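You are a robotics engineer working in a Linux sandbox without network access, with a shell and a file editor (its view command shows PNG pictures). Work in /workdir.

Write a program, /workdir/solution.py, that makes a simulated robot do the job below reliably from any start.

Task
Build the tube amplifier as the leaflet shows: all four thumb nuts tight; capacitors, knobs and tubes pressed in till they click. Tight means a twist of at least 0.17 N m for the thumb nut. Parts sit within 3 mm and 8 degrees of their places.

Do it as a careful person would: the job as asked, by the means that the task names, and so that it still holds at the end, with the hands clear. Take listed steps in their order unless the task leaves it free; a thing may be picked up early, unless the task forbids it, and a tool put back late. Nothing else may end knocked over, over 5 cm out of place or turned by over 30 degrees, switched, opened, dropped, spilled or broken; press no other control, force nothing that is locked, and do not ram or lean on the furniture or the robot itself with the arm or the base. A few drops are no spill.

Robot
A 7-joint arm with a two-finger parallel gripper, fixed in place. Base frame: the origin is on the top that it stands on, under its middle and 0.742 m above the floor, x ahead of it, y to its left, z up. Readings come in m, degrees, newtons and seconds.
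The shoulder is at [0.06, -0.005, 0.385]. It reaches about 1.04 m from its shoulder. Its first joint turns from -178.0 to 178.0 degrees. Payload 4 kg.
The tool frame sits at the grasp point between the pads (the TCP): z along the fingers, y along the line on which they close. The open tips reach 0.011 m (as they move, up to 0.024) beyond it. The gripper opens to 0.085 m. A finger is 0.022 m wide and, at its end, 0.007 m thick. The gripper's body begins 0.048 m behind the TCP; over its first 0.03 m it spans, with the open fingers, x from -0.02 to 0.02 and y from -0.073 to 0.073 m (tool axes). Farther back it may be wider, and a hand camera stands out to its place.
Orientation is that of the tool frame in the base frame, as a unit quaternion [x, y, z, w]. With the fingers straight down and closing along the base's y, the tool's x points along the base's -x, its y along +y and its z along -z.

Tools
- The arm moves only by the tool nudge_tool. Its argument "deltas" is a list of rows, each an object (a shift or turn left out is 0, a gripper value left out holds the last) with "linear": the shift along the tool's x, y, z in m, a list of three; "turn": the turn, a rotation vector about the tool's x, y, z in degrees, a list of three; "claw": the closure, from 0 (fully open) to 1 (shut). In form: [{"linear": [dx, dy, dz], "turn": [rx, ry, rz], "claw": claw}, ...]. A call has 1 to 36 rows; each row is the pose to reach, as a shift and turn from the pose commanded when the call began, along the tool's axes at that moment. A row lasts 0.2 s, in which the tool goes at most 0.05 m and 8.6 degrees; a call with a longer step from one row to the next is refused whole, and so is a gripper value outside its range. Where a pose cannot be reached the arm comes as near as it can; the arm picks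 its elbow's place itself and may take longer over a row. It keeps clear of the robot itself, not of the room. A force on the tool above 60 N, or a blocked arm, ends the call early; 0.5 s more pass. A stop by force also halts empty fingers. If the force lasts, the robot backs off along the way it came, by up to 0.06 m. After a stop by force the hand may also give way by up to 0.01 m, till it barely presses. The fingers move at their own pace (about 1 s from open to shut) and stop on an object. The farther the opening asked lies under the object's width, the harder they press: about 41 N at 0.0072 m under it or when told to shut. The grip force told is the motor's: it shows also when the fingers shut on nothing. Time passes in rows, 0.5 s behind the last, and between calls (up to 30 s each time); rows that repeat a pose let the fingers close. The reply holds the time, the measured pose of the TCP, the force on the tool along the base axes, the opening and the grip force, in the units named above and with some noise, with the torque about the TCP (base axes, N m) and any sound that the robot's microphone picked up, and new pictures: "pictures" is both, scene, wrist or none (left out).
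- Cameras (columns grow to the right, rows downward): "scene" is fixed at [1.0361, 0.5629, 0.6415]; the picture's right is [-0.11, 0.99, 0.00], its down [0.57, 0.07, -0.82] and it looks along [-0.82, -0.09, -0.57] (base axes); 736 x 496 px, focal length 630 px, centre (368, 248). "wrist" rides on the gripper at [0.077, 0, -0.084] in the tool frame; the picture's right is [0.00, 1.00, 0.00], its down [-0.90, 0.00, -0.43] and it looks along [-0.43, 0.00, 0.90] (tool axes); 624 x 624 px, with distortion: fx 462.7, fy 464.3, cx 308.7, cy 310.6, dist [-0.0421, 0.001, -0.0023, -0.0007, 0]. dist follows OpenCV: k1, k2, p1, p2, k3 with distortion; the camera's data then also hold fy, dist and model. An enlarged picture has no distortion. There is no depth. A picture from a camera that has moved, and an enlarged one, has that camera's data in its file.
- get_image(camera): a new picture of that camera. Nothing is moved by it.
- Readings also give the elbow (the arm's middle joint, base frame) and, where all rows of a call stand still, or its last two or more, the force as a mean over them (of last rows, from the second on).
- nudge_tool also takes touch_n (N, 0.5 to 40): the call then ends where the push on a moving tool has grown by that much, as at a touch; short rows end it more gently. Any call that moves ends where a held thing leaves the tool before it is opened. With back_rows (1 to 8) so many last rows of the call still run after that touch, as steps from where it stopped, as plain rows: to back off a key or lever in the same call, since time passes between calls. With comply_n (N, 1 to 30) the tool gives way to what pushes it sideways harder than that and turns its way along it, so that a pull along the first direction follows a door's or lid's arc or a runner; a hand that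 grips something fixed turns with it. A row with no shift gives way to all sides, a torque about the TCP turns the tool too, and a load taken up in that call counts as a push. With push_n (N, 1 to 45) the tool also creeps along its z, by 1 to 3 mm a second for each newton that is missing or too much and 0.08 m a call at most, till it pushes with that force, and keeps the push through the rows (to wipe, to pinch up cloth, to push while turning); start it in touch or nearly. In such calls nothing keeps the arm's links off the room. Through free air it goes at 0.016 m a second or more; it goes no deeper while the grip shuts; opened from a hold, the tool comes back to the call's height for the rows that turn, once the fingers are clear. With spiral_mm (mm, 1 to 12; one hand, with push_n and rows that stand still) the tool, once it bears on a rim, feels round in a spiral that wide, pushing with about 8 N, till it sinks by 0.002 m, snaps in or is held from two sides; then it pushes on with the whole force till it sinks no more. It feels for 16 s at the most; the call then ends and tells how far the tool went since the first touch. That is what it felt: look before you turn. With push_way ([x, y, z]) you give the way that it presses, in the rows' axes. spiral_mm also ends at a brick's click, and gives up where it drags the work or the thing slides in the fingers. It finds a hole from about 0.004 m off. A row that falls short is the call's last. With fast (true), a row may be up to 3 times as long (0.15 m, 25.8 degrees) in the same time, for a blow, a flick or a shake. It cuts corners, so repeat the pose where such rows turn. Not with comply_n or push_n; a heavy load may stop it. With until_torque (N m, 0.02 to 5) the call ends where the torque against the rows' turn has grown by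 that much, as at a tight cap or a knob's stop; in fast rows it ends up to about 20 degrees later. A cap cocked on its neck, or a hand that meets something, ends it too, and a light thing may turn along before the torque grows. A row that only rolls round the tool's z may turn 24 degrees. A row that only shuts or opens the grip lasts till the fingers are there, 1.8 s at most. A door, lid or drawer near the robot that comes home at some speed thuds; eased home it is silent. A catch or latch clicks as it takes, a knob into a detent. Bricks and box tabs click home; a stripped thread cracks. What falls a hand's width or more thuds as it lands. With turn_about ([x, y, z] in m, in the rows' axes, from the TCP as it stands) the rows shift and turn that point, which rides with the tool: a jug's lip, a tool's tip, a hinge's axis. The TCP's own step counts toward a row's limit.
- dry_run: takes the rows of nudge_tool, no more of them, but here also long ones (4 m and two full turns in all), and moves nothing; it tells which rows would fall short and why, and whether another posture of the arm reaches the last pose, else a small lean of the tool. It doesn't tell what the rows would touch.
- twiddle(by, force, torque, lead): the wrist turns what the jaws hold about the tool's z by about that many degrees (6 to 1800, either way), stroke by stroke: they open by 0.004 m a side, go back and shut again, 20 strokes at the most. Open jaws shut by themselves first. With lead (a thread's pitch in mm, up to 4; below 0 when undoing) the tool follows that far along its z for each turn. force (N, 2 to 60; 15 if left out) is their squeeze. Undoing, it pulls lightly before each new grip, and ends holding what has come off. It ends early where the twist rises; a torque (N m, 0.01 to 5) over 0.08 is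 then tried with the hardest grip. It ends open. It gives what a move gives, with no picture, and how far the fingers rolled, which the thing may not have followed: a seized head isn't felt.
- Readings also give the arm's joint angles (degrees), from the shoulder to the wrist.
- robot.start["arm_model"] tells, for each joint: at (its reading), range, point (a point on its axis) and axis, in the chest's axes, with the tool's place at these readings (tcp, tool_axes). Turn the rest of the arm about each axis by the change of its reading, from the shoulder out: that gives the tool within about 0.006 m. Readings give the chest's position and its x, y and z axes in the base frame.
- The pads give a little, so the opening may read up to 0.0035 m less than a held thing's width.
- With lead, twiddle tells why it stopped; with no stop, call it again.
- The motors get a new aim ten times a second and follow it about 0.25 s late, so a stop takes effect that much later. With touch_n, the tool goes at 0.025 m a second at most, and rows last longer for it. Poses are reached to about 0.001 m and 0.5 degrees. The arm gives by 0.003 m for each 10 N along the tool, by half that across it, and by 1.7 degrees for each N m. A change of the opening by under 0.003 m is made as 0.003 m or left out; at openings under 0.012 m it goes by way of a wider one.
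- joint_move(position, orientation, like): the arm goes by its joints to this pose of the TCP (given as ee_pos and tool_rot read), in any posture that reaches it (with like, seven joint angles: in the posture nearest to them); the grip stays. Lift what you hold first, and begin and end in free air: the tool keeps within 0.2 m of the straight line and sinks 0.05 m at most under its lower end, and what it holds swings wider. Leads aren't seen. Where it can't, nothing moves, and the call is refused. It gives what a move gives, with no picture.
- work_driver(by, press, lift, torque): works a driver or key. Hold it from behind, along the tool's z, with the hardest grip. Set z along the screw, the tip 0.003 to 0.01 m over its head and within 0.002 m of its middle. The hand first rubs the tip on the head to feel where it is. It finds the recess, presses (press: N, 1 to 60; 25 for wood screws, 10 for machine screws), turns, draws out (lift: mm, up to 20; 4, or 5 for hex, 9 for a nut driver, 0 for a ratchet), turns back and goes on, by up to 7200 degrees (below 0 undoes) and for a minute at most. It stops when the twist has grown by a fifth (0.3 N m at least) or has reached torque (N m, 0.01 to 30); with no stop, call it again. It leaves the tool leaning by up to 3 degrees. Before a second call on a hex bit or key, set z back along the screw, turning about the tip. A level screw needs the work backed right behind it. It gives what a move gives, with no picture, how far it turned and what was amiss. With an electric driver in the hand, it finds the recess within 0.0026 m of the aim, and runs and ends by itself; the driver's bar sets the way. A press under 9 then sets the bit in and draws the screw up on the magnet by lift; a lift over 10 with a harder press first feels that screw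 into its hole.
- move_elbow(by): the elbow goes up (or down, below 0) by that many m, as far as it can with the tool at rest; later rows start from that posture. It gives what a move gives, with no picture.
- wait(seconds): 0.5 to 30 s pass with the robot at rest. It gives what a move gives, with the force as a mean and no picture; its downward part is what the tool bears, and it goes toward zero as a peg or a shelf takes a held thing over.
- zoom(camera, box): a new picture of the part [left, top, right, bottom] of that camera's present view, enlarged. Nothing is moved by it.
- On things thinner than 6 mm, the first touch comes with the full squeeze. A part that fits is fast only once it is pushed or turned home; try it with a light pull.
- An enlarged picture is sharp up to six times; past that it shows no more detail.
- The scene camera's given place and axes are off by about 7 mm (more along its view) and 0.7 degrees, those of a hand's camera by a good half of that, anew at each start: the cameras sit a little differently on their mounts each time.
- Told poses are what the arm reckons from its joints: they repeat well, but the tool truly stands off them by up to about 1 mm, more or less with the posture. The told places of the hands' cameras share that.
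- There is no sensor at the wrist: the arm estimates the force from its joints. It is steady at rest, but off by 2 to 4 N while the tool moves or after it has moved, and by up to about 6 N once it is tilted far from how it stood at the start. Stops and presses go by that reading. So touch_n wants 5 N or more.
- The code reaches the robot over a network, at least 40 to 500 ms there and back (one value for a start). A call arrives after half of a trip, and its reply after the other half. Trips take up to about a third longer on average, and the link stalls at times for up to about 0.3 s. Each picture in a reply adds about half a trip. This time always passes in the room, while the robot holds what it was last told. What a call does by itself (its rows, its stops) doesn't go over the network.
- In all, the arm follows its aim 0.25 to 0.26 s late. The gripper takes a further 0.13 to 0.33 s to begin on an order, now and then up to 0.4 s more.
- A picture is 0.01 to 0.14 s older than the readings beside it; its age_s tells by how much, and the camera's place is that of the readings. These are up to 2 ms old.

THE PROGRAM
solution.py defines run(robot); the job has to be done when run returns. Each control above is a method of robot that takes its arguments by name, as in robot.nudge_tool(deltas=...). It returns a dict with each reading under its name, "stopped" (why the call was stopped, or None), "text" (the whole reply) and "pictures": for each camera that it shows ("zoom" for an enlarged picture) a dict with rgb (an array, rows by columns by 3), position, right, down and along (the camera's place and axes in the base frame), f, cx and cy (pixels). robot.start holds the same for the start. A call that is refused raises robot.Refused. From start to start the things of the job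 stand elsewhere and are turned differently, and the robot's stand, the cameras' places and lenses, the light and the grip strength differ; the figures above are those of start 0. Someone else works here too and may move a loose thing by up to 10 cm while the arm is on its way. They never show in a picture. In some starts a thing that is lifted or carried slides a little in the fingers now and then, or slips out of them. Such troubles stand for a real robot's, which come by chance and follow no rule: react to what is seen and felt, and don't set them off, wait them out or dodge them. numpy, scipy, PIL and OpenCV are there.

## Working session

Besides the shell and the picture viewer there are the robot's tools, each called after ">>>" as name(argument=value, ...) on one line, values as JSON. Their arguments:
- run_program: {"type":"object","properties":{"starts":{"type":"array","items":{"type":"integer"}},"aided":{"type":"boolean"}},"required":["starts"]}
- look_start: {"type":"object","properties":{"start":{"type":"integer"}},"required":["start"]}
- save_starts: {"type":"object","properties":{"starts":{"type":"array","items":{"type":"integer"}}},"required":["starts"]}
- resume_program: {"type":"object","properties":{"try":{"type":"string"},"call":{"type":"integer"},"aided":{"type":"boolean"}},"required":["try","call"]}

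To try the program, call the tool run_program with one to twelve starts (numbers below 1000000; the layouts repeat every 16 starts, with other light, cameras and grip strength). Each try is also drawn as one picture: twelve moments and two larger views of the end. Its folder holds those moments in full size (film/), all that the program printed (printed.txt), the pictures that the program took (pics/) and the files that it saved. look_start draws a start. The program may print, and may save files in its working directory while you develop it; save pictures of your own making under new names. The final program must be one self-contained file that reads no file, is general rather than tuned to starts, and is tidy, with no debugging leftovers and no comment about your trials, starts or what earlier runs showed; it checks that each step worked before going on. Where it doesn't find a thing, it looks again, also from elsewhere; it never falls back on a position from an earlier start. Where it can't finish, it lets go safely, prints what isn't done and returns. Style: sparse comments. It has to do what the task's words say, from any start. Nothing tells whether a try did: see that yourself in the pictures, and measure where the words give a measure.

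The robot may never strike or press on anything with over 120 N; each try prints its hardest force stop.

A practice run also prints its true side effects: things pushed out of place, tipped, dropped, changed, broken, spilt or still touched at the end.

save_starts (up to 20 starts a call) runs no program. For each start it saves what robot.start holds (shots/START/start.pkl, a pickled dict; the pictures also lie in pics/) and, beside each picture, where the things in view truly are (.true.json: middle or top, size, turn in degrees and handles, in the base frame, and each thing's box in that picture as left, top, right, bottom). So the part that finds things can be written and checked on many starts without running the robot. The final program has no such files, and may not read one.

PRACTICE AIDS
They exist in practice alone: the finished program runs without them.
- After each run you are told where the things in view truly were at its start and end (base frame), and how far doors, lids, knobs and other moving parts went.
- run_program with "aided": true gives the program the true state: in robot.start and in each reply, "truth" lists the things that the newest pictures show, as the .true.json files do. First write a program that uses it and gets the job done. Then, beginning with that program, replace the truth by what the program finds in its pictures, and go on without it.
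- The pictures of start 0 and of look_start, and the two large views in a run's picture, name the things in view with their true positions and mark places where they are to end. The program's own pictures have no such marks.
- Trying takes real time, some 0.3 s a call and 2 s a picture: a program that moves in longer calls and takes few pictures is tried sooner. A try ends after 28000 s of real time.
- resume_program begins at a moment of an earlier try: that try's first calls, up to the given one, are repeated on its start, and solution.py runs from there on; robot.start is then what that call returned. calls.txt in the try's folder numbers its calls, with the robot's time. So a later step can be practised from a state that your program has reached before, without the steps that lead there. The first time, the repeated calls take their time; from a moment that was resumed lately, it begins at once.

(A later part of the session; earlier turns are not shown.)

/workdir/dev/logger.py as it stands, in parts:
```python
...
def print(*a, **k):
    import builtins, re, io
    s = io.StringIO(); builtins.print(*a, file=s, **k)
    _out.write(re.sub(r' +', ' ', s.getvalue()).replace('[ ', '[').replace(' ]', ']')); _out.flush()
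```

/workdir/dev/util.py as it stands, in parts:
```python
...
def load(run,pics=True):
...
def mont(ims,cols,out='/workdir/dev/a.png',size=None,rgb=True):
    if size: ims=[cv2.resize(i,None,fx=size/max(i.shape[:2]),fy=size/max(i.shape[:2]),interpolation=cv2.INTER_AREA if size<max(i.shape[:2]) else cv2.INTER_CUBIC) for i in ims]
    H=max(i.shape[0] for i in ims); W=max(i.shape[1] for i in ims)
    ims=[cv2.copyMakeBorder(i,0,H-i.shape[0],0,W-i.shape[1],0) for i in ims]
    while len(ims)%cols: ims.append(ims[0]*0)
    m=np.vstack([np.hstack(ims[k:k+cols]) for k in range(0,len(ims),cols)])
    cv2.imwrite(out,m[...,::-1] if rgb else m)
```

```bash
cd /workdir; cat src/00_head.py src/10_arm.py
```

```text
"""Builds the tube amplifier. Lengths are in mm, angles in degrees, poses are 4x4 matrices."""
import itertools

import cv2
import numpy as np
from scipy import ndimage
from scipy.spatial.transform import Rotation

X, Y, Z = np.eye(3)
DOWN = np.diag([-1.0, 1.0, -1.0])


class Trouble(Exception):
    """A step did not work out and may be tried again."""


def unit(v):
    v = np.asarray(v, float)
    return v / np.maximum(np.linalg.norm(v, axis=-1, keepdims=True), 1e-12)


def norm(v):
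    return np.linalg.norm(v, axis=-1)


def wrap(angle):
    return (angle + 180) % 360 - 180


def rot(vector):
    return Rotation.from_rotvec(vector, degrees=True).as_matrix()


def rotvec(matrix):
    return Rotation.from_matrix(matrix).as_rotvec(degrees=True)


def heading(v):
    return np.degrees(np.arctan2(v[..., 1], v[..., 0]))


def angle_between(a, b):
    return np.degrees(np.arccos(np.clip(np.sum(unit(a) * unit(b), axis=-1), -1, 1)))


def swing(a, b):
    """The shortest turn that takes direction a to b, as a rotation vector."""
    axis = np.cross(a, b)
    if norm(axis) < 1e-9:
        axis = np.cross(a, [0.6, 0.64, 0.48])
    return unit(axis) * angle_between(a, b)


def pose(position=(0, 0, 0), rotation=None):
    T = np.eye(4)
    T[:3, 3] = position
    if rotation is not None:
        T[:3, :3] = rotation
    return T


def inverse(T):
    return np.linalg.inv(T)


def apply(T, points):
    return np.asarray(points, float) @ T[:3, :3].T + T[:3, 3]


def shifted(T, by):
    return pose(by) @ T


# ---------------------------------------------------------------- the arm

LENS = pose([77.3, 0.7, -84.0], rot(-25.47 * Y) @ rot(90 * Z))
LAST_BEARING = 88.0


def tip_reach(gap):
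    """How far the finger tips stand beyond the TCP at this opening."""
    return np.sqrt(57.5 ** 2 - (gap / 2 - 5.7) ** 2) - 33.2


def hand_spheres(gap):
    """The hand as spheres (x, y, z, radius) in the tool frame."""
    half, tip = gap / 2, tip_reach(gap)
    found = [(x, half + y, tip - z, 0) for x in np.linspace(-11, 11, 5) for y in (0, 7.5)
             for z in (0, 4, 9, 15, 22, 30)]
    links = [((-4, 4), (half + 10, tip - 9.5), (half + 10, tip - 36), 3.5, 5),
             ((-7, 0, 7), (half + 8, tip - 44), (half + 25.5, tip - 51), 7, 3),
             ((-13, 0, 13), (half + 7.5, tip - 44), (13, -77), 6.5, 6),
             ((-6, 6), (half + 25.5, tip - 51), (56 + half / 6, -63 - half / 1.8), 8, 6),
             ((0,), (0, -70), (24, -78), 22, 2),
             ((0,), (0, -125), (0, -150), 42, 2),
             ((0,), (0, -190), (0, -310), 48, 4),
             ((80,), (0, -98), (0, -98), 21, 1),
             ((52,), (0, -114), (0, -114), 12, 1),
             ((-41,), (0, -94), (20, -94), 16, 2),
             ((-41,), (0, -110), (20, -110), 16, 2),
             ((57,), (0, -151), (28, -151), 23, 2)]
    for xs, first, last, radius, count in links:
        found += [(x, y, z, radius) for x in xs for y, z in np.linspace(first, last, count)]
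    return np.unique(np.concatenate([found, np.multiply(found, [1, -1, 1, 1])]), axis=0)


class Arm:
    def __init__(self, robot):
        self.robot = robot
        model = robot.start["arm_model"]
        points = 1000 * np.array(model["point"])
        self.shoulder = 1000 * np.array(robot.start["chest position"]) + [*points[0, :2], points[1, 2]]
        self.upper, self.fore = norm(points[3] - points[1]), norm(points[5] - points[3])
        self.hand = norm(1000 * np.array(model["tcp"]) - points[5])
        self.limits = np.array(model["range"])
        self.sounds = []
        self.read(robot.start)
        self.aim = self.pose

    def read(self, reply):
        self.reply = reply
        self.pose = pose(1000 * np.array(reply["ee_pos"]), Rotation.from_quat(reply["tool_rot"]).as_matrix())
        self.joints = np.array(reply["joint angles"])
        self.force = np.array(reply["ft_force"])
        self.gap = 1000 * reply["finger_gap"]
        return reply

    def posture(self, poses):
        """Joint angles for these poses, with the elbow as upright as the mast allows, and their least
        distance from a limit."""
        R = poses[..., :3, :3]
        wrist = poses[..., :3, 3] - self.hand * R[..., 2] - self.shoulder
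        q1 = np.radians(np.minimum(heading(wrist), LAST_BEARING))
        ahead = wrist[..., 0] * np.cos(q1) + wrist[..., 1] * np.sin(q1)
        near = (norm(wrist) ** 2 + self.upper ** 2 - self.fore ** 2) / (2 * self.upper * np.hypot(ahead, wrist[..., 2]))
        q2 = np.arctan2(ahead, wrist[..., 2]) - np.arccos(np.clip(near, -1, 1))
        fore = Rotation.from_euler("ZY", np.stack([q1, q2], -1)).inv().apply(wrist) - self.upper * Z
        q3 = -np.arctan2(fore[..., 1], fore[..., 0])
        q4 = np.where(near < 1, np.arctan2(norm(fore[..., :2]), fore[..., 2]), 0)
        forearm = (Rotation.from_euler("ZY", np.stack([q1, q2], -1))
                   * Rotation.from_euler("ZY", np.stack([-q3, q4], -1))).as_matrix()
        M = np.swapaxes(forearm, -1, -2) @ R * [-1, -1, 1]
        side = np.where(M[..., 0, 2] < 0, -1, 1)
        q5 = -np.arctan2(side * M[..., 1, 2], side * M[..., 0, 2])
        q6 = side * np.arccos(np.clip(M[..., 2, 2], -1, 1))
        q7 = -np.arctan2(side * M[..., 2, 1], -side * M[..., 2, 0])
        q = np.degrees(np.stack([q1, q2, q3, q4, q5, q6, q7], -1))
        return q, np.minimum(q - self.limits[:, 0], self.limits[:, 1] - q).min(-1)

    def twist(self, T):
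        """A pose as bearing of the wrist, lean of the tool and its roll from 'camera outward'."""
        bearing = heading(T[:3, 3] - self.hand * T[:3, 2] - self.shoulder)
        lean = swing(-Z, T[:3, 2])
        return bearing, lean, wrap(heading(rot(-lean) @ T[:3, 0]) - bearing)

    def line(self, start, goal, step=40.0, turn=8.0):
        """Poses on the straight way to goal that roll the way round which the last joint allows."""
        (b0, lean0, roll0), (b1, lean1, roll1) = self.twist(start), self.twist(goal)
        if abs(roll0) > 120 and abs(self.joints[6]) > 90 and roll0 * self.joints[6] < 0:
            roll0 -= 360 * np.sign(roll0)
        spin = wrap(b1 - b0) + roll1 - roll0
        shift = goal[:3, 3] - start[:3, 3]
        level = rot(-lean0) @ start[:3, :3]
        for count in itertools.count(max(1, int(np.ceil(max(norm(shift) / step, abs(spin) / turn))))):
            s = np.arange(count + 1)[:, None] / count
            poses = np.tile(np.eye(4), (count + 1, 1, 1))
            poses[:, :3, 3] = start[:3, 3] + s * shift
            poses[:, :3, :3] = R = rot(lean0 + s * (lean1 - lean0)) @ rot(s * spin * Z) @ level
            if norm(rotvec(np.swapaxes(R[:-1], 1, 2) @ R[1:])).max() <= turn + 0.1:
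                return poses[1:]

    def follow(self, poses, gap=None, **options):
        """Runs through the poses; returns why the arm stopped early, or None."""
        for first in range(0, len(poses), 36):
            part = poses[first:first + 36]
            rows = []
            for T in inverse(self.aim) @ np.array(part):
                rows.append({"linear": (T[:3, 3] / 1000).tolist(), "turn": rotvec(T[:3, :3]).tolist()})
                if gap is not None:
                    rows[-1]["claw"] = float(np.clip(1 - gap / 85.3, 0, 1))
            stopped = self.read(self.robot.nudge_tool(deltas=rows, **options))["stopped"]
            self.aim = part[-1]
            if stopped or "push_n" in options or "comply_n" in options:
                self.aim = self.pose
                return stopped
            if norm(self.aim[:3, 3] - self.pose[:3, 3]) > 15:
                self.aim = self.pose
                return "fell short"
        return None

    def by_joints(self, goal):
        self.read(self.robot.joint_move(position=(goal[:3, 3] / 1000).tolist(),
                                        orientation=Rotation.from_matrix(goal[:3, :3]).as_quat().tolist(),
                                        like=self.posture(goal)[0].tolist()))
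        self.aim = self.pose if self.reply["stopped"] else goal
        return self.reply["stopped"]
```

```bash
cd /workdir; cat src/15_shapes.py src/20_vision.py
```

```text
# ---------------------------------------------------------------- shapes

class Solid:
    """A box, or a cylinder along z, by its middle's pose and its half sizes."""

    def __init__(self, T, half, is_round=False):
        self.T, self.half, self.is_round = T, np.array(half, float), is_round

    def distance(self, points):
        local = np.abs((points - self.T[:3, 3]) @ self.T[:3, :3])
        if self.is_round:
            out = np.stack([np.hypot(local[..., 0], local[..., 1]), local[..., 2]], -1) - self.half[1:]
        else:
            out = local - self.half
        return norm(np.maximum(out, 0)) + np.minimum(out.max(-1), 0)

    def corners(self, grow=0.0):
        return apply(self.T, np.array(list(itertools.product((-1, 1), repeat=3))) * (self.half + grow))


def block(x, y, length, width, low, high):
    return Solid(pose([x, y, (low + high) / 2]), [length / 2, width / 2, (high - low) / 2])


def post(x, y, radius, low, high):
    return Solid(pose([x, y, (low + high) / 2]), [radius, radius, (high - low) / 2], True)


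def placed(solids, T):
    return [Solid(T @ solid.T, solid.half, solid.is_round) for solid in solids]


def hidden(points, eye, solids):
    way = points[:, None] + unit(eye - points)[:, None] * np.geomspace(1, 110, 40)[:, None]
    covered = np.zeros(len(points), bool)
    for solid in solids:
        covered |= solid.distance(way).min(-1, initial=1) < -0.35
    return covered


def rim(x, y, radius, z, outward=1, count=None):
    """A level circle as points, tangents and the normals of the wall that it bounds."""
    turn = np.linspace(0, 2 * np.pi, count or int(12 + 3 * radius), endpoint=False)
    out = np.stack([np.cos(turn), np.sin(turn), 0 * turn], -1)
    return [x, y, z] + radius * out, np.cross(Z, out), outward * out


def border(x, y, length, width, z, step=4.0):
    """The same for a level rectangle, without its corners."""
    sides = []
    for out, half, span in ((X, length, width), (-X, length, width), (Y, width, length), (-Y, width, length)):
        along = np.cross(Z, out)
        points = [x, y, z] + out * half / 2 + np.arange(4 - span / 2, span / 2 - 3, step)[:, None] * along
        sides.append((points, 0 * points + along, 0 * points + out))
    return tuple(np.concatenate(column) for column in zip(*sides))


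class Shape:
    """What a thing fills and the edges that it shows.

    tops bound a face that looks up, bottoms one that looks down; brinks count only where their wall is
    turned away from the eye; rods show their two flanks.
    """

    def __init__(self, solids, tops=(), bottoms=(), brinks=(), rods=(), opaque=None):
        self.solids, self.tops, self.bottoms, self.brinks, self.rods = solids, tops, bottoms, brinks, rods
        self.opaque = solids if opaque is None else opaque

    def outline(self, eye):
        found = []
        for edges, face in ((self.tops, 1), (self.bottoms, -1), (self.brinks, 0)):
            for points, tangents, walls in edges:
                wall_seen = np.sum(unit(eye - points) * walls, axis=-1)
                keep = (wall_seen > 0) | (face * (eye[2] - points[:, 2]) > 0) if face else wall_seen < 0.03
                found.append((points[keep], tangents[keep]))
        for rod in self.rods:
            toward = (eye - rod.T[:3, 3]) * [1, 1, 0]
            near = rod.half[0] / max(norm(toward), 1e-6)
            length = 2 * rod.half[2] * norm(toward) / norm(eye - rod.T[:3, 3])
            if near < 1 and length > 1.5:
                line = rod.T[:3, 3] + np.linspace(-0.9, 0.9, int(length) + 4)[:, None] * rod.half[2] * Z
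                for side in (-1, 1):
                    out = near * unit(toward) + side * np.sqrt(1 - near ** 2) * np.cross(Z, unit(toward))
                    found.append((line + rod.half[0] * out, 0 * line + Z))
        return tuple(np.concatenate(column) for column in zip(*found))


# ---------------------------------------------------------------- seeing

class View:
    """One picture, freed of distortion. mount corrects the place that its camera is told to have."""

    def __init__(self, picture, mount):
        self.rgb = np.asarray(picture["rgb"], np.uint8)
        self.focal = np.array([picture["f"], picture.get("fy", picture["f"])], float)
        self.centre = np.array([picture["cx"], picture["cy"]]) - 0.5
        if picture.get("dist") is not None:
            K = np.array([[self.focal[0], 0, self.centre[0]], [0, self.focal[1], self.centre[1]], [0, 0, 1]])
            maps = cv2.initUndistortRectifyMap(K, np.array(picture["dist"], float), None, K,
                                               self.rgb.shape[1::-1], cv2.CV_32F)
            self.rgb = cv2.remap(self.rgb, *maps, cv2.INTER_CUBIC, borderMode=cv2.BORDER_REPLICATE)
        axes = Rotation.from_matrix(np.array([picture[key] for key in ("right", "down", "along")]).T)
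        self.told = pose(1000 * np.array(picture["position"]), axes.as_matrix())
        self.clear = np.ones(self.rgb.shape[:2], np.uint8)
        self.blurred = {}
        self.remount(mount)

    def remount(self, mount):
        self.pose = self.told @ mount
        self.eye = self.pose[:3, 3]

    def pixels(self, local):
        return local[..., :2] / np.maximum(local[..., 2:], 1) * self.focal + self.centre

    def project(self, points):
        return self.pixels((points - self.eye) @ self.pose[:3, :3])

    def on_plane(self, pixels, height):
        flat = (np.asarray(pixels, float) - self.centre) / self.focal
        ray = flat @ self.pose[:3, :2].T + self.pose[:3, 2]
        return self.eye + ray * (height - self.eye[2]) / ray[..., 2:]

    def scale(self, point):
        """Pixels per mm at that point."""
        return self.focal[0] / max((point - self.eye) @ self.pose[:3, 2], 1)

    def soft(self, sigma):
        if sigma not in self.blurred:
            self.blurred[sigma] = cv2.GaussianBlur(self.rgb.astype(np.float32), (0, 0), sigma)
        return self.blurred[sigma]

    def shows(self, pixels):
        return sample(self.clear, pixels, cv2.INTER_NEAREST, cv2.BORDER_CONSTANT) > 0

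    def cover(self, corners):
        """Marks what lies behind a convex body as not seen."""
        hull = cv2.convexHull(np.clip(self.project(corners), -3e4, 3e4).astype(np.int32))
        cv2.fillConvexPoly(self.clear, hull, 0)


def sample(image, pixels, how=cv2.INTER_LINEAR, border=cv2.BORDER_REPLICATE):
    flat = np.asarray(pixels, np.float32).reshape(-1, 2)
    padded = np.zeros((len(flat) // 256 + 1, 256, 2), np.float32)
    padded.reshape(-1, 2)[:len(flat)] = np.clip(flat, -3e4, 3e4)
    values = cv2.remap(image, padded, None, how, borderMode=border)
    return values.reshape(-1, *image.shape[2:])[:len(flat)].reshape(*np.shape(pixels)[:-1], *image.shape[2:])


def edge_offsets(view, pixels, normals, reach):
    """How far along each normal the clearest edge within reach lies, in pixels, and its contrast."""
    sigma = 0.7 if reach < 12 else 1.5
    steps = np.linspace(-1.2, 1.2, 49) * reach
    along = normals[:, ::-1] * [1, -1]
    spots = pixels[:, None] + steps[:, None] * normals[:, None]
    profile = sum(sample(view.soft(sigma), spots + k * sigma * along[:, None]) for k in (-2, 0, 2)) / 3
    step = steps[1] - steps[0]
    slope = norm(ndimage.gaussian_filter1d(profile, max(0.6 / step, 0.7), axis=1, order=1, mode="nearest")) / step
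    inner = slope[:, 1:-1]
    peaks = np.where((inner >= slope[:, :-2]) & (inner > slope[:, 2:]), inner, 0)
    best = np.argmax(np.sqrt(peaks) * np.exp(-0.7 * (steps[1:-1] / reach) ** 2), axis=1)
    rows = np.arange(len(best))
    before, top, after = slope[rows, best], slope[rows, best + 1], slope[rows, best + 2]
    between = np.clip(0.5 * (before - after) / np.minimum(before - 2 * top + after, -1e-6), -0.5, 0.5)
    return steps[best + 1] + between * step, peaks[rows, best]


def seen_outline(view, shape, T, others=()):
    """The points of the shape's outline, with their tangents, that the view shows if it stands at T."""
    points, tangents = shape.outline(apply(inverse(T), view.eye))
    world = apply(T, points)
    keep = view.shows(view.project(world))
    keep[keep] = ~hidden(world[keep], view.eye, placed(shape.opaque, T) + list(others))
    return points[keep], tangents[keep]


def fit_edges(sights, spread, reaches):
    """Finds the numbers x that lay outlines on the pictures' edges.

    A sight is (view, points, tangents, locate), where locate(x) takes the points to the camera's frame.
    spread is how far x may be from zero, reaches how far to look for an edge (mm) in each round.
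    Returns x and the share of the points that lie on an edge.
    """
    spread = np.array(spread, float)
    x = np.zeros(len(spread))
    sights = [sight for sight in sights if len(sight[1])]
    if not sights:
        return x, 0.0
    for reach in reaches:
        slopes, misses, contrasts, widths = [], [], [], []
        for view, points, tangents, locate in sights:
            local = apply(locate(x), points)
            pixels = view.pixels(local)
            normals = unit(view.pixels(apply(locate(x), points + 0.1 * tangents)) - pixels)[:, ::-1] * [1, -1]
            width = max(reach * view.focal[0] / np.median(local[:, 2]), 2.0)
            miss, contrast = edge_offsets(view, pixels, normals, width)
            moved = [view.pixels(apply(locate(x + 0.01 * e), points)) for e in np.eye(len(x))]
            slopes.append(np.sum((moved - pixels) * normals, axis=-1).T / 0.01)
            misses.append(miss)
            contrasts.append(contrast)
            widths.append(np.full(len(miss), width))
        J, miss, contrast, width = map(np.concatenate, (slopes, misses, contrasts, widths))
        trust = contrast ** 2 / (contrast ** 2 + 9) / (0.5 * width) ** 2
        change = 0 * x
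        for tight in (1, 0.6, 0.4, 0.25, 0.2, 0.2):
            weight = trust / (1 + ((miss - J @ change) / (tight * width)) ** 2) ** 2
            change = np.linalg.solve(J.T * weight @ J + np.diag(spread ** -2), J.T @ (weight * miss) - x / spread ** 2)
        x = x + change
    return x, np.mean((np.abs(miss - J @ change) < 0.4 * width) & (contrast > 1.5))


def nudged(T, x, axes=np.eye(3)):
    """T shifted by x[:3] and turned about its own origin by x[3:], both along the given axes."""
    return pose(T[:3, 3] + axes @ x[:3], rot(axes @ x[3:6]) @ T[:3, :3])


def fit_pose(views, shape, T, spread, reaches, others=(), axes=np.eye(3)):
    """Refines the pose of a shape; returns it with the share of its outline that was found."""
    sights = [(view, *seen_outline(view, shape, T, others),
               lambda x, back=inverse(view.pose): back @ nudged(T, x, axes)) for view in views]
    x, share = fit_edges(sights, np.maximum(spread, 1e-4), reaches)
    return nudged(T, x, axes), share
```

```bash
cd /workdir; cat dev/logger.py dev/util.py dev/env.py dev/e5.py dev/c1.py dev/c2.py dev/tab.py
```

```text
import pickle, time
np.set_printoptions(precision=2, suppress=True, linewidth=170)
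class Logged:
    def __init__(s, robot):
        s._r = robot; s.start = robot.start; s.Refused = robot.Refused; s.n = 0
        s.f = open('log.pkl', 'wb'); s.put('start', {}, robot.start)
    def put(s, name, kw, r):
        r = dict(r)
        if r.get('pictures'):
            r['pictures'] = {k: {**v, 'rgb': cv2.imencode('.png', v['rgb'])[1]} for k, v in r['pictures'].items()}
        pickle.dump((s.n, name, kw, r), s.f); s.f.flush()
    def note(s, name, **kw):
        pickle.dump((s.n, 'note:' + name, kw, {}), s.f); s.f.flush()
    def __getattr__(s, name):
        fn = getattr(s._r, name)
        def call(**kw):
            s.n += 1
            r = fn(**kw); s.put(name, kw, r); return r
        return call
def true_frame(robot):
    d = robot.start['truth']
    b=[t for t in d if 'board' in t['name']][0]; p=[t for t in d if 'plate' in t['name']][0]
    v=np.subtract(p['centre'],b['centre']); a=np.degrees(np.arctan2(v[1],v[0])-np.arctan2(-55,530))
    R=rot(a*Z)
    return pose(1000*np.r_[b['centre'][:2],b['foot_top_z'][0]]-R@[-260,70,0],R)

_out = open('out.txt', 'w')
def print(*a, **k):
    import builtins, re, io
    s = io.StringIO(); builtins.print(*a, file=s, **k)
    _out.write(re.sub(r' +', ' ', s.getvalue()).replace('[ ', '[').replace(' ]', ']')); _out.flush()

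import pickle,cv2,glob,numpy as np,json
np.set_printoptions(precision=2, suppress=True, linewidth=170)
def load(run,pics=True):
    if isinstance(run,int): run=glob.glob(f'/workdir/runs/{run:03d}_*')[0]
    f=open(run+'/log.pkl','rb'); L=[]
    while True:
        try: e=pickle.load(f)
        except (EOFError,pickle.UnpicklingError): return L
        if pics:
            for v in (e[3].get('pictures') or {}).values(): v['rgb']=cv2.imdecode(v['rgb'],1)
        L.append(e)
def mont(ims,cols,out='/workdir/dev/a.png',size=None,rgb=True):
    if size: ims=[cv2.resize(i,None,fx=size/max(i.shape[:2]),fy=size/max(i.shape[:2]),interpolation=cv2.INTER_AREA if size<max(i.shape[:2]) else cv2.INTER_CUBIC) for i in ims]
    H=max(i.shape[0] for i in ims); W=max(i.shape[1] for i in ims)
    ims=[cv2.copyMakeBorder(i,0,H-i.shape[0],0,W-i.shape[1],0) for i in ims]
    while len(ims)%cols: ims.append(ims[0]*0)
    m=np.vstack([np.hstack(ims[k:k+cols]) for k in range(0,len(ims),cols)])
    cv2.imwrite(out,m[...,::-1] if rgb else m)
import glob,sys
sys.path.insert(0,'/workdir/dev')
from util import *
exec(compile(''.join(open(f).read() for f in sorted(glob.glob('/workdir/src/*.py'))),'ALL','exec'))
def true_pose(r,name,k=0):
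    t=[t for t in r['truth'] if name in t['name']][k]
    return pose(1000*np.r_[t['centre'][:2],t['foot_top_z'][0]],rot(t['yaw']*Z))
def draw(view,pts,img=None,k=1,col=(255,0,0)):
    if img is None: img=cv2.resize(view.rgb,None,fx=k,fy=k,interpolation=cv2.INTER_CUBIC)
    for p in (view.project(pts)+.5)*k-.5:
        if np.abs(p).max()<1e4: cv2.circle(img,(int(p[0]*16),int(p[1]*16)),14,col,-1,cv2.LINE_AA,4)
    return img
STAND=[block(17,47,216,356,75,110),post(-45,165,38,100,900),post(0,0,118,-10,80),post(60,0,50,100,440)]
def clearance(poses,sph,solids):
    P=poses[:,None,:3,3]+np.einsum('nij,kj->nki',poses[:,:3,:3],sph[:,:3])
    return np.min([(s.distance(P)-sph[:,3]).min(-1) for s in solids],0)
def run(robot):
    robot=Logged(robot); a=Arm(robot); M=true_frame(robot)
    leaf=Solid(pose([0,172,-9],rot(-31*X))@pose([0,20,152]),[212,20,155])
    solids=STAND+placed([leaf,block(-530,240,160,160,-10,2000),block(0,0,1200,900,-100,80)],M)
    truth=[]
    def take(r):
        for t in r.get('truth',[]):
            if not any(t['name']==u['name'] and norm(np.subtract(t['centre'],u['centre']))<.004 for u in truth): truth.append(t); print(robot.n,t['name'],t['centre']) if robot.n else 0
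    take(robot.start)
    def go(T):
        q,m=a.posture(T); t0=a.reply['time']
        P=a.line(a.aim,T); 
        c=clearance(P,hand_spheres(85),solids).min()
        if c<5:
            h=max(330,T[2,3],a.aim[2,3]); A=shifted(a.aim,(h-a.aim[2,3])*Z); B=shifted(T,(h-T[2,3])*Z)
            P=np.concatenate([a.line(a.aim,A),a.line(A,B),a.line(B,T)])
        s=a.follow(P); q1=a.joints
        if s or abs(a.joints[2]-q[2])>30:
            try: a.by_joints(T)
            except robot.Refused as e: print('refused',e)
        print('go',len(P),s,round(c),q.round(),q1.round(),norm(a.pose[:3,3]-T[:3,3]).round(1),round(a.reply['time']-t0,1))
    def look(c,dist,want,off=.4):
        b=heading(c-a.shoulder); out=rot(b*Z)@X
        Rs=[a.aim[:3,:3]]+[rot(l*np.cross(out,Z))@rot((b+r+180)*Z)@DOWN@rot(t*Y) for r in range(-135,136,30) for l,t in ((0,0),(0,12),(0,25),(20,0),(20,20),(40,0),(-15,0))]
        ds=[unit(want)]+[rot(k*rot(h*Z)@X)@unit(want) for k in (12,25) for h in range(0,360,60)]
        C=[];cost=[]
        for R in Rs:
            for d in ds:
                l=(R@LENS[:3,:3]).T@-d; l=l[:2]/l[2]
                if abs(l[0])>off or not -off<l[1]<min(off,.1): continue
                T=pose(c+dist*d-R@LENS[:3,3],R); C.append(T); cost.append(angle_between(d,want)/8+abs(a.twist(T)[2]-a.twist(a.aim)[2])/60+angle_between(R[:,2],a.aim[:3,2])/40+norm(l))
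        C=np.array(C); cost=np.array(cost); q,m=a.posture(C)
        cost+=100*(m<8)+100*(clearance(C,hand_spheres(85),solids)<15)+np.maximum(abs(q[:,4])-45,0)/20+10*np.array([hidden(c[None],(T@LENS)[:3,3],STAND)[0] for T in C])
        i=np.argmin(cost)
        if cost[i]>100: print('no view',c); return False
        go(C[i]); return True
    for b in (45,80,15):
        if look(a.shoulder*[1,1,0]+rot(b*Z)@X*500,640,Z,.1): robot.note('high'); take(robot.get_image(camera='wrist'))
    for x,y in ((300,-200),(300,130),(0,60),(-270,40),(-200,-200),(40,-200)):
        if look(apply(M,[x,y,0]),390,Z,.1): robot.note('survey'); take(robot.get_image(camera='wrist'))
    sv=View(robot.start['pictures']['scene'],np.eye(4)); c=apply(a.pose,[20,0,-90]); u=sv.project(c); r=sv.scale(c)*140
    if (u>r*.7).all(): robot.note('hand',T=a.pose); robot.zoom(camera='scene',box=[float(max(0,x)) for x in (u[0]-1.5*r,u[1]-r,u[0]+1.5*r,u[1]+r)])
    todo=[t for t in truth if t['size'][0]<.05]
    while todo:
        t=min(todo,key=lambda t:norm(1000*np.array(t['centre'])-a.pose[:3,3])); todo.remove(t)
        c=1000*np.array(t['centre']); side=np.cross(Z,unit((c-a.shoulder)*[1,1,0]))
        s0=np.sign(((a.pose@LENS)[:3,3]-c)@side)
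        for s in (s0,-s0):
            if look(c,260,Z+s*.4*side):
                l=apply(inverse(a.pose@LENS),c); u=l[:2]/l[2]*463+[309,310]; u=np.clip(u,110,514)
                robot.note('close',t=t); take(robot.zoom(camera='wrist',box=[u[0]-110,u[1]-110,u[0]+110,u[1]+110]))
    robot.note('truth',truth=truth,M=M)
from env import *
from scipy.optimize import least_squares
C4=[(x,y) for x in (-88,88) for y in (-46,46)]
def board(g):
    t,rh,ro,ri,zs,ro2,ri2,zr,sx,sy,rx,ry,hx,hy=g
    return Shape([post(x,16,14,2,zs) for x in (-55,55)]+[block(0,2.5,26,30,2,25)]+[s for x in (-45,0,45) for s in (block(x,-36,16,16,2,19),post(x,-36,4,19,46))],
     tops=[rim(x,sy,r,zs) for x in (-sx,sx) for r in (ro,ri)]+[rim(x,ry,r,zr) for x in (-rx,rx) for r in (ro2,ri2)],
     brinks=[border(0,0,200,115,t)]+[rim(x*hx/88,y*hy/46,rh,t,-1) for x,y in C4])
g=np.array([2,3.7,14.5,9.7,36,11.8,9.5,7,55,16,21,43,88,46.])
for run in ('runs/006_start1','runs/006_start4'):
    L=load(run); T0=true_pose(L[0][3],'board')
    V=[View(e[3]['pictures']['wrist'],np.eye(4)) for e in L if e[1]=='get_image']
    V=[v for v in V if norm(v.project(T0[:3,3])-v.centre)<40]
    for v in V: v.clear[370:,:190]=0; v.clear[370:,430:]=0
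    m=np.eye(4);T=T0
    for reaches in ([8,8,6,4,3],[2,1.5,1,1]):
        S=[(v,*seen_outline(v,board(g),T),lambda x,v=v:inverse(v.told@nudged(m,x[6:]))@nudged(T,x[:6])) for v in V]
        x,sh=fit_edges(S,[5,5,5,.01,.01,3,5,5,5,.5,.5,.5],reaches)
        m=nudged(m,x[6:]);T=nudged(T,x[:6])
        for v in V: v.remount(m)
    print(run,len(V),sh,m[:3,3],rotvec(m[:3,:3]),T[:3,3]-T0[:3,3])
    Ts=[]
    for v in V:
        Tv,sh=fit_pose([v],board(g),T,[3,3,3,.5,.5,1],[2,1,1]); Ts.append(Tv)
        print('  ',Tv[:3,3]-T[:3,3],rotvec(Tv[:3,:3]@T[:3,:3].T),round(sh,2))
    for name,mk,x0 in [('sock o',lambda x,y,r,z:Shape([],tops=[rim(x,y,r,z)]),(55,16,14.5,36)),('sock i',None,(55,16,9.7,36)),('sock o',None,(-55,16,14.5,36)),('ring o',None,(21,43,11.8,7)),('ring i',None,(21,43,9.5,7)),('hole',1,(88,-46,3.7,2)),('hole',1,(-88,-46,3.7,2)),('shaft',None,(45,-36,2.5,46)),('bush',None,(45,-36,4.5,34))]:
        sh=Shape([],brinks=[rim(0,0,x0[2],0,-1)]) if mk==1 else Shape([],tops=[rim(0,0,x0[2],0)])
        P=pose([x0[0],x0[1],x0[3]])
        S=[(v,*seen_outline(v,sh,Tv@P,placed(board(g).solids,Tv) if name not in('shaft','bush') else ()),lambda x,v=v,Tv=Tv:inverse(v.pose)@Tv@P@pose(x[:3],np.eye(3)*(1+x[3]/x0[2]))) for v,Tv in zip(V,Ts)]
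        x,s=fit_edges(S,[2,2,3,1],[1.5,1,1,.7]); print(name,np.array(x0)+x[[0,1,3,2]],round(s,2),end=' | ')
    print()
exec(open('dev/c1.py').read().split("for run in")[0])
CAM=pose([77.3,.7,-84.1],Rotation.from_matrix(np.array([[0,1,0],[-.9028,0,-.43],[-.43,0,.9028]]).T).as_matrix())
PL=Shape([block(0,0,240,150,0,24)],brinks=[border(0,0,239.4,149.4,23)],rods=[post(x,y,3,63,73) for x,y in C4])
PT=Shape([block(0,16,42,42,2,37)],brinks=[border(0,0,200,115,2)]+[rim(x,y,3.75,2,-1) for x,y in C4])
def meas(V,Ts,name,kind,x0,occ=()):
    if kind=='rod': sh=Shape([],rods=[post(0,0,x0[2],-4,4)])
    elif kind=='box': sh=Shape([],brinks=[border(0,0,2*x0[2],2*x0[4],0)])
    else: sh=Shape([],brinks=[rim(0,0,x0[2],0,-1)]) if kind=='hole' else Shape([],tops=[rim(0,0,x0[2],0)])
    P=pose([x0[0],x0[1],x0[3]])
    S=[(v,*seen_outline(v,sh,Tv@P,placed(occ,Tv)),lambda x,v=v,Tv=Tv:inverse(v.pose)@Tv@P@pose(x[:3],np.diag([1+x[3]/x0[2],1+x[3]/(x0[4] if kind=='box' else x0[2]),1]))) for v,Tv in zip(V,Ts)]
    x,s=fit_edges(S,[2,2,3,2],[2,1.5,1,1,.7]); print(name,np.array(x0[:4])+x[[0,1,3,2]],round(s,2),end=' | ')
ims=[]
for run,m in (('runs/006_start1',pose([-2.35,-.45,-4.28],rot([-.14,.11,-.44]))),('runs/006_start4',pose([3.2,2.68,-1.89],rot([-.13,.12,.08])))):
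    L=load(run)
    cams=[]
    for a,b in zip(L,L[1:]):
        if b[1]=='get_image' and 'ee_pos' in a[3]:
            T=pose(1000*np.array(a[3]['ee_pos']),Rotation.from_quat(a[3]['tool_rot']).as_matrix()); d=inverse(T)@View(b[3]['pictures']['wrist'],np.eye(4)).told
            cams.append(np.r_[d[:3,3],rotvec(d[:3,:3]@CAM[:3,:3].T)])
    print(np.mean(cams,0),np.std(cams,0))
    VV=[View(e[3]['pictures']['wrist'],m) for e in L if e[1]=='get_image']
    for v in VV: v.clear[370:,:190]=0; v.clear[370:,430:]=0
    for nm,sh,dz in (('plinth',PL,40),('plate',PT,0)):
        T0=true_pose(L[0][3],nm)
        V=[v for v in VV if norm(v.project(T0[:3,3]+dz*Z)-v.centre)<30]
        T,s=fit_pose(V,sh,T0,[3,3,3,.01,.01,1],[3,2,1,1]); print(nm,len(V),T[:3,3]-T0[:3,3],s)
        Ts=[]
        for v in V:
            Tv,s=fit_pose([v],sh,T,[3,3,3,.01,.01,1],[2,1,1]); Ts.append(Tv); print('  ',Tv[:3,3]-T[:3,3],rotvec(Tv[:3,:3]@T[:3,:3].T)[2].round(2),round(s,2),end='')
        print()
        if nm=='plinth':
            for x,y in C4[:2]: meas(V,Ts,'thread','rod',(x,y,3,68)); meas(V,Ts,'shank','rod',(x,y,3,45)); meas(V,Ts,'tip','top',(x,y,2.3,74)); meas(V,Ts,'hex','top',(x,y,5.5,30))
            meas(V,Ts,'edge','box',(0,0,120,23,75))
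        else:
            o=PT.solids
            meas(V,Ts,'big','hole',(55,16,15.5,2),o);meas(V,Ts,'big','hole',(-55,16,15.5,2),o);meas(V,Ts,'sm','hole',(45,-36,6,2),o);meas(V,Ts,'c','hole',(88,-46,3.75,2),o);meas(V,Ts,'blk','box',(0,16,21,36,21));meas(V,Ts,'edge','box',(0,0,100,2,57.5),o)
        print()
    for v in (VV[-5],VV[-3]):
        tool=v.told@inverse(CAM)
        Yg,Zg=np.meshgrid(np.arange(-60,60,.15),np.arange(30,-35,-.15))
        im=sample(v.rgb,v.project(apply(tool,np.stack([11+0*Yg,Yg,Zg],-1))))
        im=(255*(im/255.)**.6).astype('u1')
        g=85.1 if v is VV[-5] else [e[2]['gap'] for e in L if e[1]=='note:fingers'][2]
        for s in (-1,1):
            for y in (g/2,g/2+7.5):
                for z in (tip_reach(g),tip_reach(g)-37.5): cv2.circle(im,(round((s*y+60)/.15),round((30-z)/.15)),2,(255,0,0),-1)
        ims.append(im)
mont(ims,2)
import json,pickle,numpy as np,sys
for i in map(int,sys.argv[1:]):
    d=json.load(open(f'shots/{i}/pics/000_scene.true.json'))['things']
    s=pickle.load(open(f'shots/{i}/start.pkl','rb'))
    p=[t for t in d if 'plinth' in t['name']][0]
    a=np.radians(p['yaw']); R=np.array([[np.cos(a),np.sin(a)],[-np.sin(a),np.cos(a)]])
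    c=np.array(p['centre'][:2]); z0=p['foot_top_z'][0]
    print('== ',i,'plinth',p['centre'],p['yaw'],'z0',z0,'robot',np.round(R@(np.array([.06,0])-c)*1000),'ee',s['ee_pos'])
    out={}
    for t in d:
        if t is p: continue
        q=R@(np.array(t['centre'][:2])-c)*1000
        out.setdefault(t['name'].split()[-1],[]).append(f"({q[0]:.0f},{q[1]:.0f},{(t['centre'][2]-z0)*1000:.0f}"+(f" t{t['tilt']}" if t['tilt'] else '')+(f" y{(t['yaw']-p['yaw']+180)%360-180:.0f}" if t['tilt']>50 or t['name'].split()[-1] in('board','plate') else '')+")")
    print('   ',' '.join(k+''.join(v) for k,v in out.items()))
```

View /workdir/start0/pics/000_scene.png

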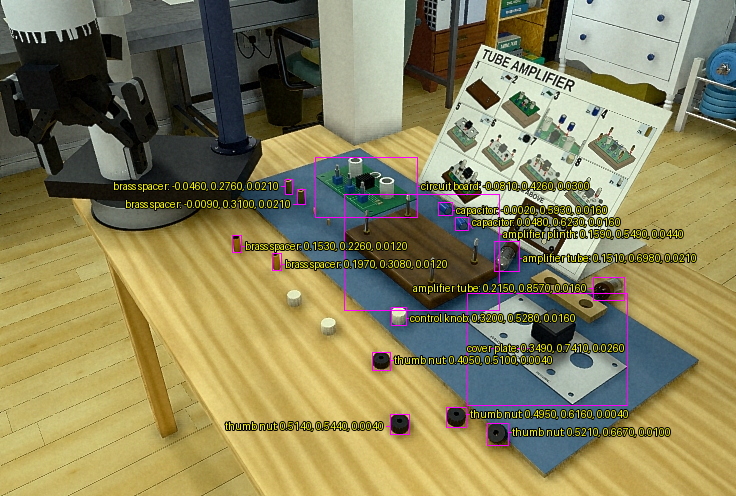

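```bash
cd /workdir; python3 dev/tab.py 0 1 2 3 4 5 6 7 8 9 10 11 12 13 14 15; python3 -c "
import json
d=json.load(open('shots/0/pics/000_scene.true.json'))
print({k:(v if k!='things' else v[:5]) for k,v in d.items()})"
```

```text
==  0 plinth [0.159, 0.549, 0.044] 42.0 z0 0.007 robot [-441. -342.] ee [0.4862, 0.211, 0.3409]
    board(-261,69,23 y0) plate(270,16,19 y0) spacer(-335,-66,14)(-285,-65,14)(-133,-205,5)(-221,-236,5) capacitor(-90,140,9 t90 y-96)(-33,129,9 t90 y-108) nut(157,-194,-3)(295,-175,-3)(348,-155,3 t35)(260,-241,-3) tube(94,116,14 t92 y-145)(248,191,9 t104 y32) knob(106,-123,9)
==  1 plinth [0.504, 0.316, 0.037] 0.0 z0 0.0 robot [-444. -316.] ee [0.3249, 0.2845, 0.3142]
    board(-261,68,23 y0) plate(269,17,19 y0) spacer(-335,-68,14)(-285,-67,14)(-196,-167,5)(145,-228,5) capacitor(-113,111,9 t90 y-88)(103,113,9 t90 y60) nut(172,-159,2 t26)(404,-162,-3)(246,-317,-3)(240,-221,-3) tube(42,147,14 t92 y-156)(254,127,38) knob(-70,-146,9)
==  2 plinth [0.475, 0.267, 0.042] -3.0 z0 0.005 robot [-400. -288.] ee [0.377, 0.2554, 0.2909]
    board(-260,69,23 y0) plate(271,15,18 y0) spacer(-286,-144,14)(-284,-66,14)(-129,-263,5)(-31,-218,5) capacitor(-84,154,9 t90 y-13)(-135,146,9 t90 y-129) nut(176,-90,6)(231,-167,-3)(323,-143,6)(243,-117,6) tube(8,131,13 t92 y-81)(255,126,37) knob(-83,-114,8)
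==  3 plinth [0.413, 0.408, 0.046] 10.0 z0 0.009 robot [-418. -341.] ee [0.1449, 0.4364, 0.3283]
    board(-261,68,23 y0) plate(269,17,18 y0) spacer(-270,-171,-3 t90 y-1)(-285,-67,14)(24,-234,5)(-94,-189,5) capacitor(-11,130,9 t90 y-44)(-88,150,9 t90 y34) nut(192,-122,6)(191,-191,-3)(419,-122,6)(210,-297,-3) tube(98,145,13 t92 y9)(254,126,38) knob(-171,-227,-1)
==  4 plinth [0.48, 0.198, 0.039] -13.0 z0 0.002 robot [-365. -287.] ee [0.2843, 0.3525, 0.2863]
    board(-260,69,23 y0) plate(270,17,19 y0) spacer(-335,-67,14)(-284,-67,14)(-165,-170,5)(1,-226,5) capacitor(-72,138,9 t90 y112)(101,133,9 t90 y-122) nut(192,-191,-3)(289,-133,6)(293,-238,-3)(225,-138,6) tube(48,121,14 t92 y-39)(270,165,14 t92 y165) knob(108,-159,4 t32)
==  5 plinth [0.421, 0.419, 0.039] 12.0 z0 0.002 robot [-440. -335.] ee [0.5162, 0.1686, 0.3381]
    board(-260,72,23 y0) plate(270,14,19 y0) spacer(-335,-63,14)(-285,-63,14)(-122,-264,5)(102,-118,14) capacitor(-55,130,9 t90 y16)(2,143,9 t90 y-177) nut(158,-137,6)(391,-135,6)(204,-242,-3)(244,-170,-3) tube(95,117,13 t92 y174)(255,124,38) knob(-16,-208,0)
==  6 plinth [0.493, 0.274, 0.044] -5.0 z0 0.007 robot [-407. -311.] ee [0.4194, 0.3461, 0.2913]
    board(-261,68,23 y0) plate(270,17,19 y0) spacer(-334,-68,14)(-284,-68,14)(-106,-212,5)(-137,-192,5) capacitor(35,114,9 t90 y-144)(130,140,9 t90 y-118) nut(158,-105,6)(241,-250,-3)(253,-145,6)(398,-120,6) tube(184,126,38)(262,167,13 t92 y7) knob(-125,-170,2 t90 y-176)
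==  7 plinth [0.447, 0.222, 0.041] -12.0 z0 0.004 robot [-332. -298.] ee [0.1725, 0.4261, 0.3064]
    board(-261,69,23 y0) plate(269,16,19 y0) spacer(-285,-166,5)(-286,-66,14)(-162,-223,5)(46,-141,14) capacitor(-60,127,9 t90 y170)(-107,112,9 t90 y145) nut(200,-128,6)(209,-189,-3)(344,-107,6)(309,-165,-3) tube(142,102,13 t92 y165)(335,255,4 t92 y44) knob(-3,-220,0)
==  8 plinth [0.452, 0.296, 0.045] 2.0 z0 0.008 robot [-402. -282.] ee [0.5154, 0.2104, 0.3236]
    board(-260,70,23 y0) plate(270,15,19 y0) spacer(-334,-65,14)(-285,-65,14)(-172,-157,5)(-44,-211,5) capacitor(-135,111,9 t90 y-131)(31,130,11) nut(156,-136,6)(223,-168,-3)(204,-234,-3)(336,-126,6) tube(87,135,14 t92 y-77)(343,258,5 t92 y37) knob(-22,-125,9)
==  9 plinth [0.222, 0.518, 0.045] 34.0 z0 0.009 robot [-424. -339.] ee [0.1472, 0.4524, 0.3203]
    board(-260,73,23 y0) plate(270,14,18 y0) spacer(-336,-62,14)(-286,-63,14)(-199,-168,-3 t90 y1)(-50,-127,14) capacitor(-134,143,9 t90 y-150)(-19,122,9 t90 y-67) nut(151,-218,-3)(224,-199,-3)(362,-144,6)(243,-111,6) tube(33,142,13 t92 y162)(256,123,37) knob(56,-167,-1)
==  10 plinth [0.23, 0.526, 0.037] 32.0 z0 0.0 robot [-423. -356.] ee [0.0606, 0.4243, 0.3593]
    board(-260,71,23 y0) plate(270,14,18 y0) spacer(-335,-64,14)(-292,-163,-3 t90 y-1)(10,-226,5)(-243,-189,5) capacitor(-61,99,9 t90 y-27)(-112,116,9 t90 y-143) nut(177,-157,3 t38)(231,-91,6)(233,-160,2 t28)(300,-135,6) tube(88,144,13 t92 y-76)(256,124,38) knob(31,-179,-1)
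==  11 plinth [0.262, 0.495, 0.04] 32.0 z0 0.003 robot [-434. -313.] ee [0.2653, 0.3347, 0.2763]
    board(-259,72,23 y0) plate(270,13,18 y0) spacer(-335,-63,14)(-286,-63,14)(-153,-77,14)(-81,-267,5) capacitor(-148,-30,9 t90 y-114)(-65,101,9 t90 y29) nut(150,-238,-3)(436,-168,-3)(366,-137,6)(274,-189,-3) tube(124,132,13 t92 y34)(243,222,4 t92 y-55) knob(-137,-128,8)
==  12 plinth [0.427, 0.361, 0.044] 9.0 z0 0.007 robot [-419. -299.] ee [0.4371, 0.3777, 0.2725]
    board(-260,72,23 y0) plate(270,15,19 y0) spacer(-335,-63,14)(-285,-63,14)(-144,-55,14)(-61,-240,5) capacitor(-137,146,9 t90 y166)(53,103,9 t90 y-58) nut(172,-250,-3)(313,-186,-3)(345,-116,6)(249,-210,-3) tube(144,137,14 t92 y-175)(318,179,10 t107 y49) knob(-116,-111,9)
==  13 plinth [0.412, 0.417, 0.039] 13.0 z0 0.002 robot [-437. -327.] ee [0.5127, 0.1793, 0.2541]
    board(-260,70,23 y0) plate(270,16,19 y0) spacer(-334,-65,14)(-285,-65,14)(-119,-185,5)(-4,-247,5) capacitor(96,122,9 t90 y28)(-127,153,9 t90 y-82) nut(187,-164,-3)(208,-110,6)(260,-291,-3)(275,-157,3 t32) tube(37,111,14 t92 y138)(275,286,5 t92 y88) knob(93,-220,0)
==  14 plinth [0.366, 0.422, 0.043] -167.0 z0 0.006 robot [393. 342.] ee [0.3545, 0.3665, 0.2811]
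    board(281,-67,23 y179) plate(-248,-4,19 y179) spacer(357,67,14)(307,69,14)(29,171,5)(78,194,5) capacitor(25,-117,9 t90 y-84)(-10,-123,11) nut(-174,164,3 t41)(-208,99,6)(-286,168,3 t33)(-220,179,-3) tube(-68,-132,13 t92 y55)(-233,-155,13 t92 y-4) knob(-29,208,0)
==  15 plinth [0.45, 0.268, 0.042] 0.0 z0 0.006 robot [-390. -268.] ee [0.5629, 0.04, 0.2824]
    board(-244,121,23 y-3) plate(283,42,18 y-3) spacer(-325,-10,14)(-275,-12,14)(-205,-95,14)(-175,-17,14) capacitor(-51,193,9 t90 y-111)(152,141,9 t90 y179) nut(177,-200,-3)(396,-109,6)(323,-131,3 t37)(280,-116,6) tube(98,177,13 t92 y69)(273,152,37) knob(17,-173,-1)
{'time_s': 0.0, 'things': [{'name': 'amplifier plinth', 'centre': [0.159, 0.549, 0.044], 'size': [0.24, 0.15, 0.074], 'yaw': 42.0, 'tilt': 0, 'foot_top_z': [0.007, 0.081], 'box': [344, 194, 499, 310]}, {'name': 'circuit board', 'centre': [-0.081, 0.426, 0.03], 'size': [0.2, 0.115, 0.046], 'yaw': 42.0, 'tilt': 0, 'foot_top_z': [0.007, 0.053], 'box': [315, 157, 417, 217]}, {'name': 'cover plate', 'centre': [0.349, 0.741, 0.026], 'size': [0.2, 0.115, 0.037], 'yaw': 42.0, 'tilt': 0, 'foot_top_z': [0.007, 0.044], 'box': [467, 293, 627, 405]}, {'name': 'brass spacer', 'centre': [-0.046, 0.276, 0.021], 'size': [0.013, 0.013, 0.028], 'yaw': 42.0, 'tilt': 0, 'foot_top_z': [0.007, 0.035], 'box': [285, 179, 292, 194]}, {'name': 'brass spacer', 'centre': [-0.009, 0.31, 0.021], 'size': [0.013, 0.013, 0.028], 'yaw': 42.0, 'tilt': 0, 'foot_top_z': [0.007, 0.035], 'box': [297, 189, 305, 204]}]}
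```

```bash
cd /workdir; cat > dev/v1.py <<'E'
from util import *
import sys
L=load('runs/008_start4')
ims=[b[3]['pictures']['wrist']['rgb'] for a,b in zip(L,L[1:]) if a[1] in('note:survey','note:high')]
mont(ims,3,size=520)
ims=[b[3]['pictures']['zoom']['rgb'] for a,b in zip(L,L[1:]) if a[1] in('note:close',)]
print(ims[0].shape)
mont(ims,7,size=250,out='dev/b.png')
E
python3 dev/v1.py
```

```text
(624, 624, 3)
```

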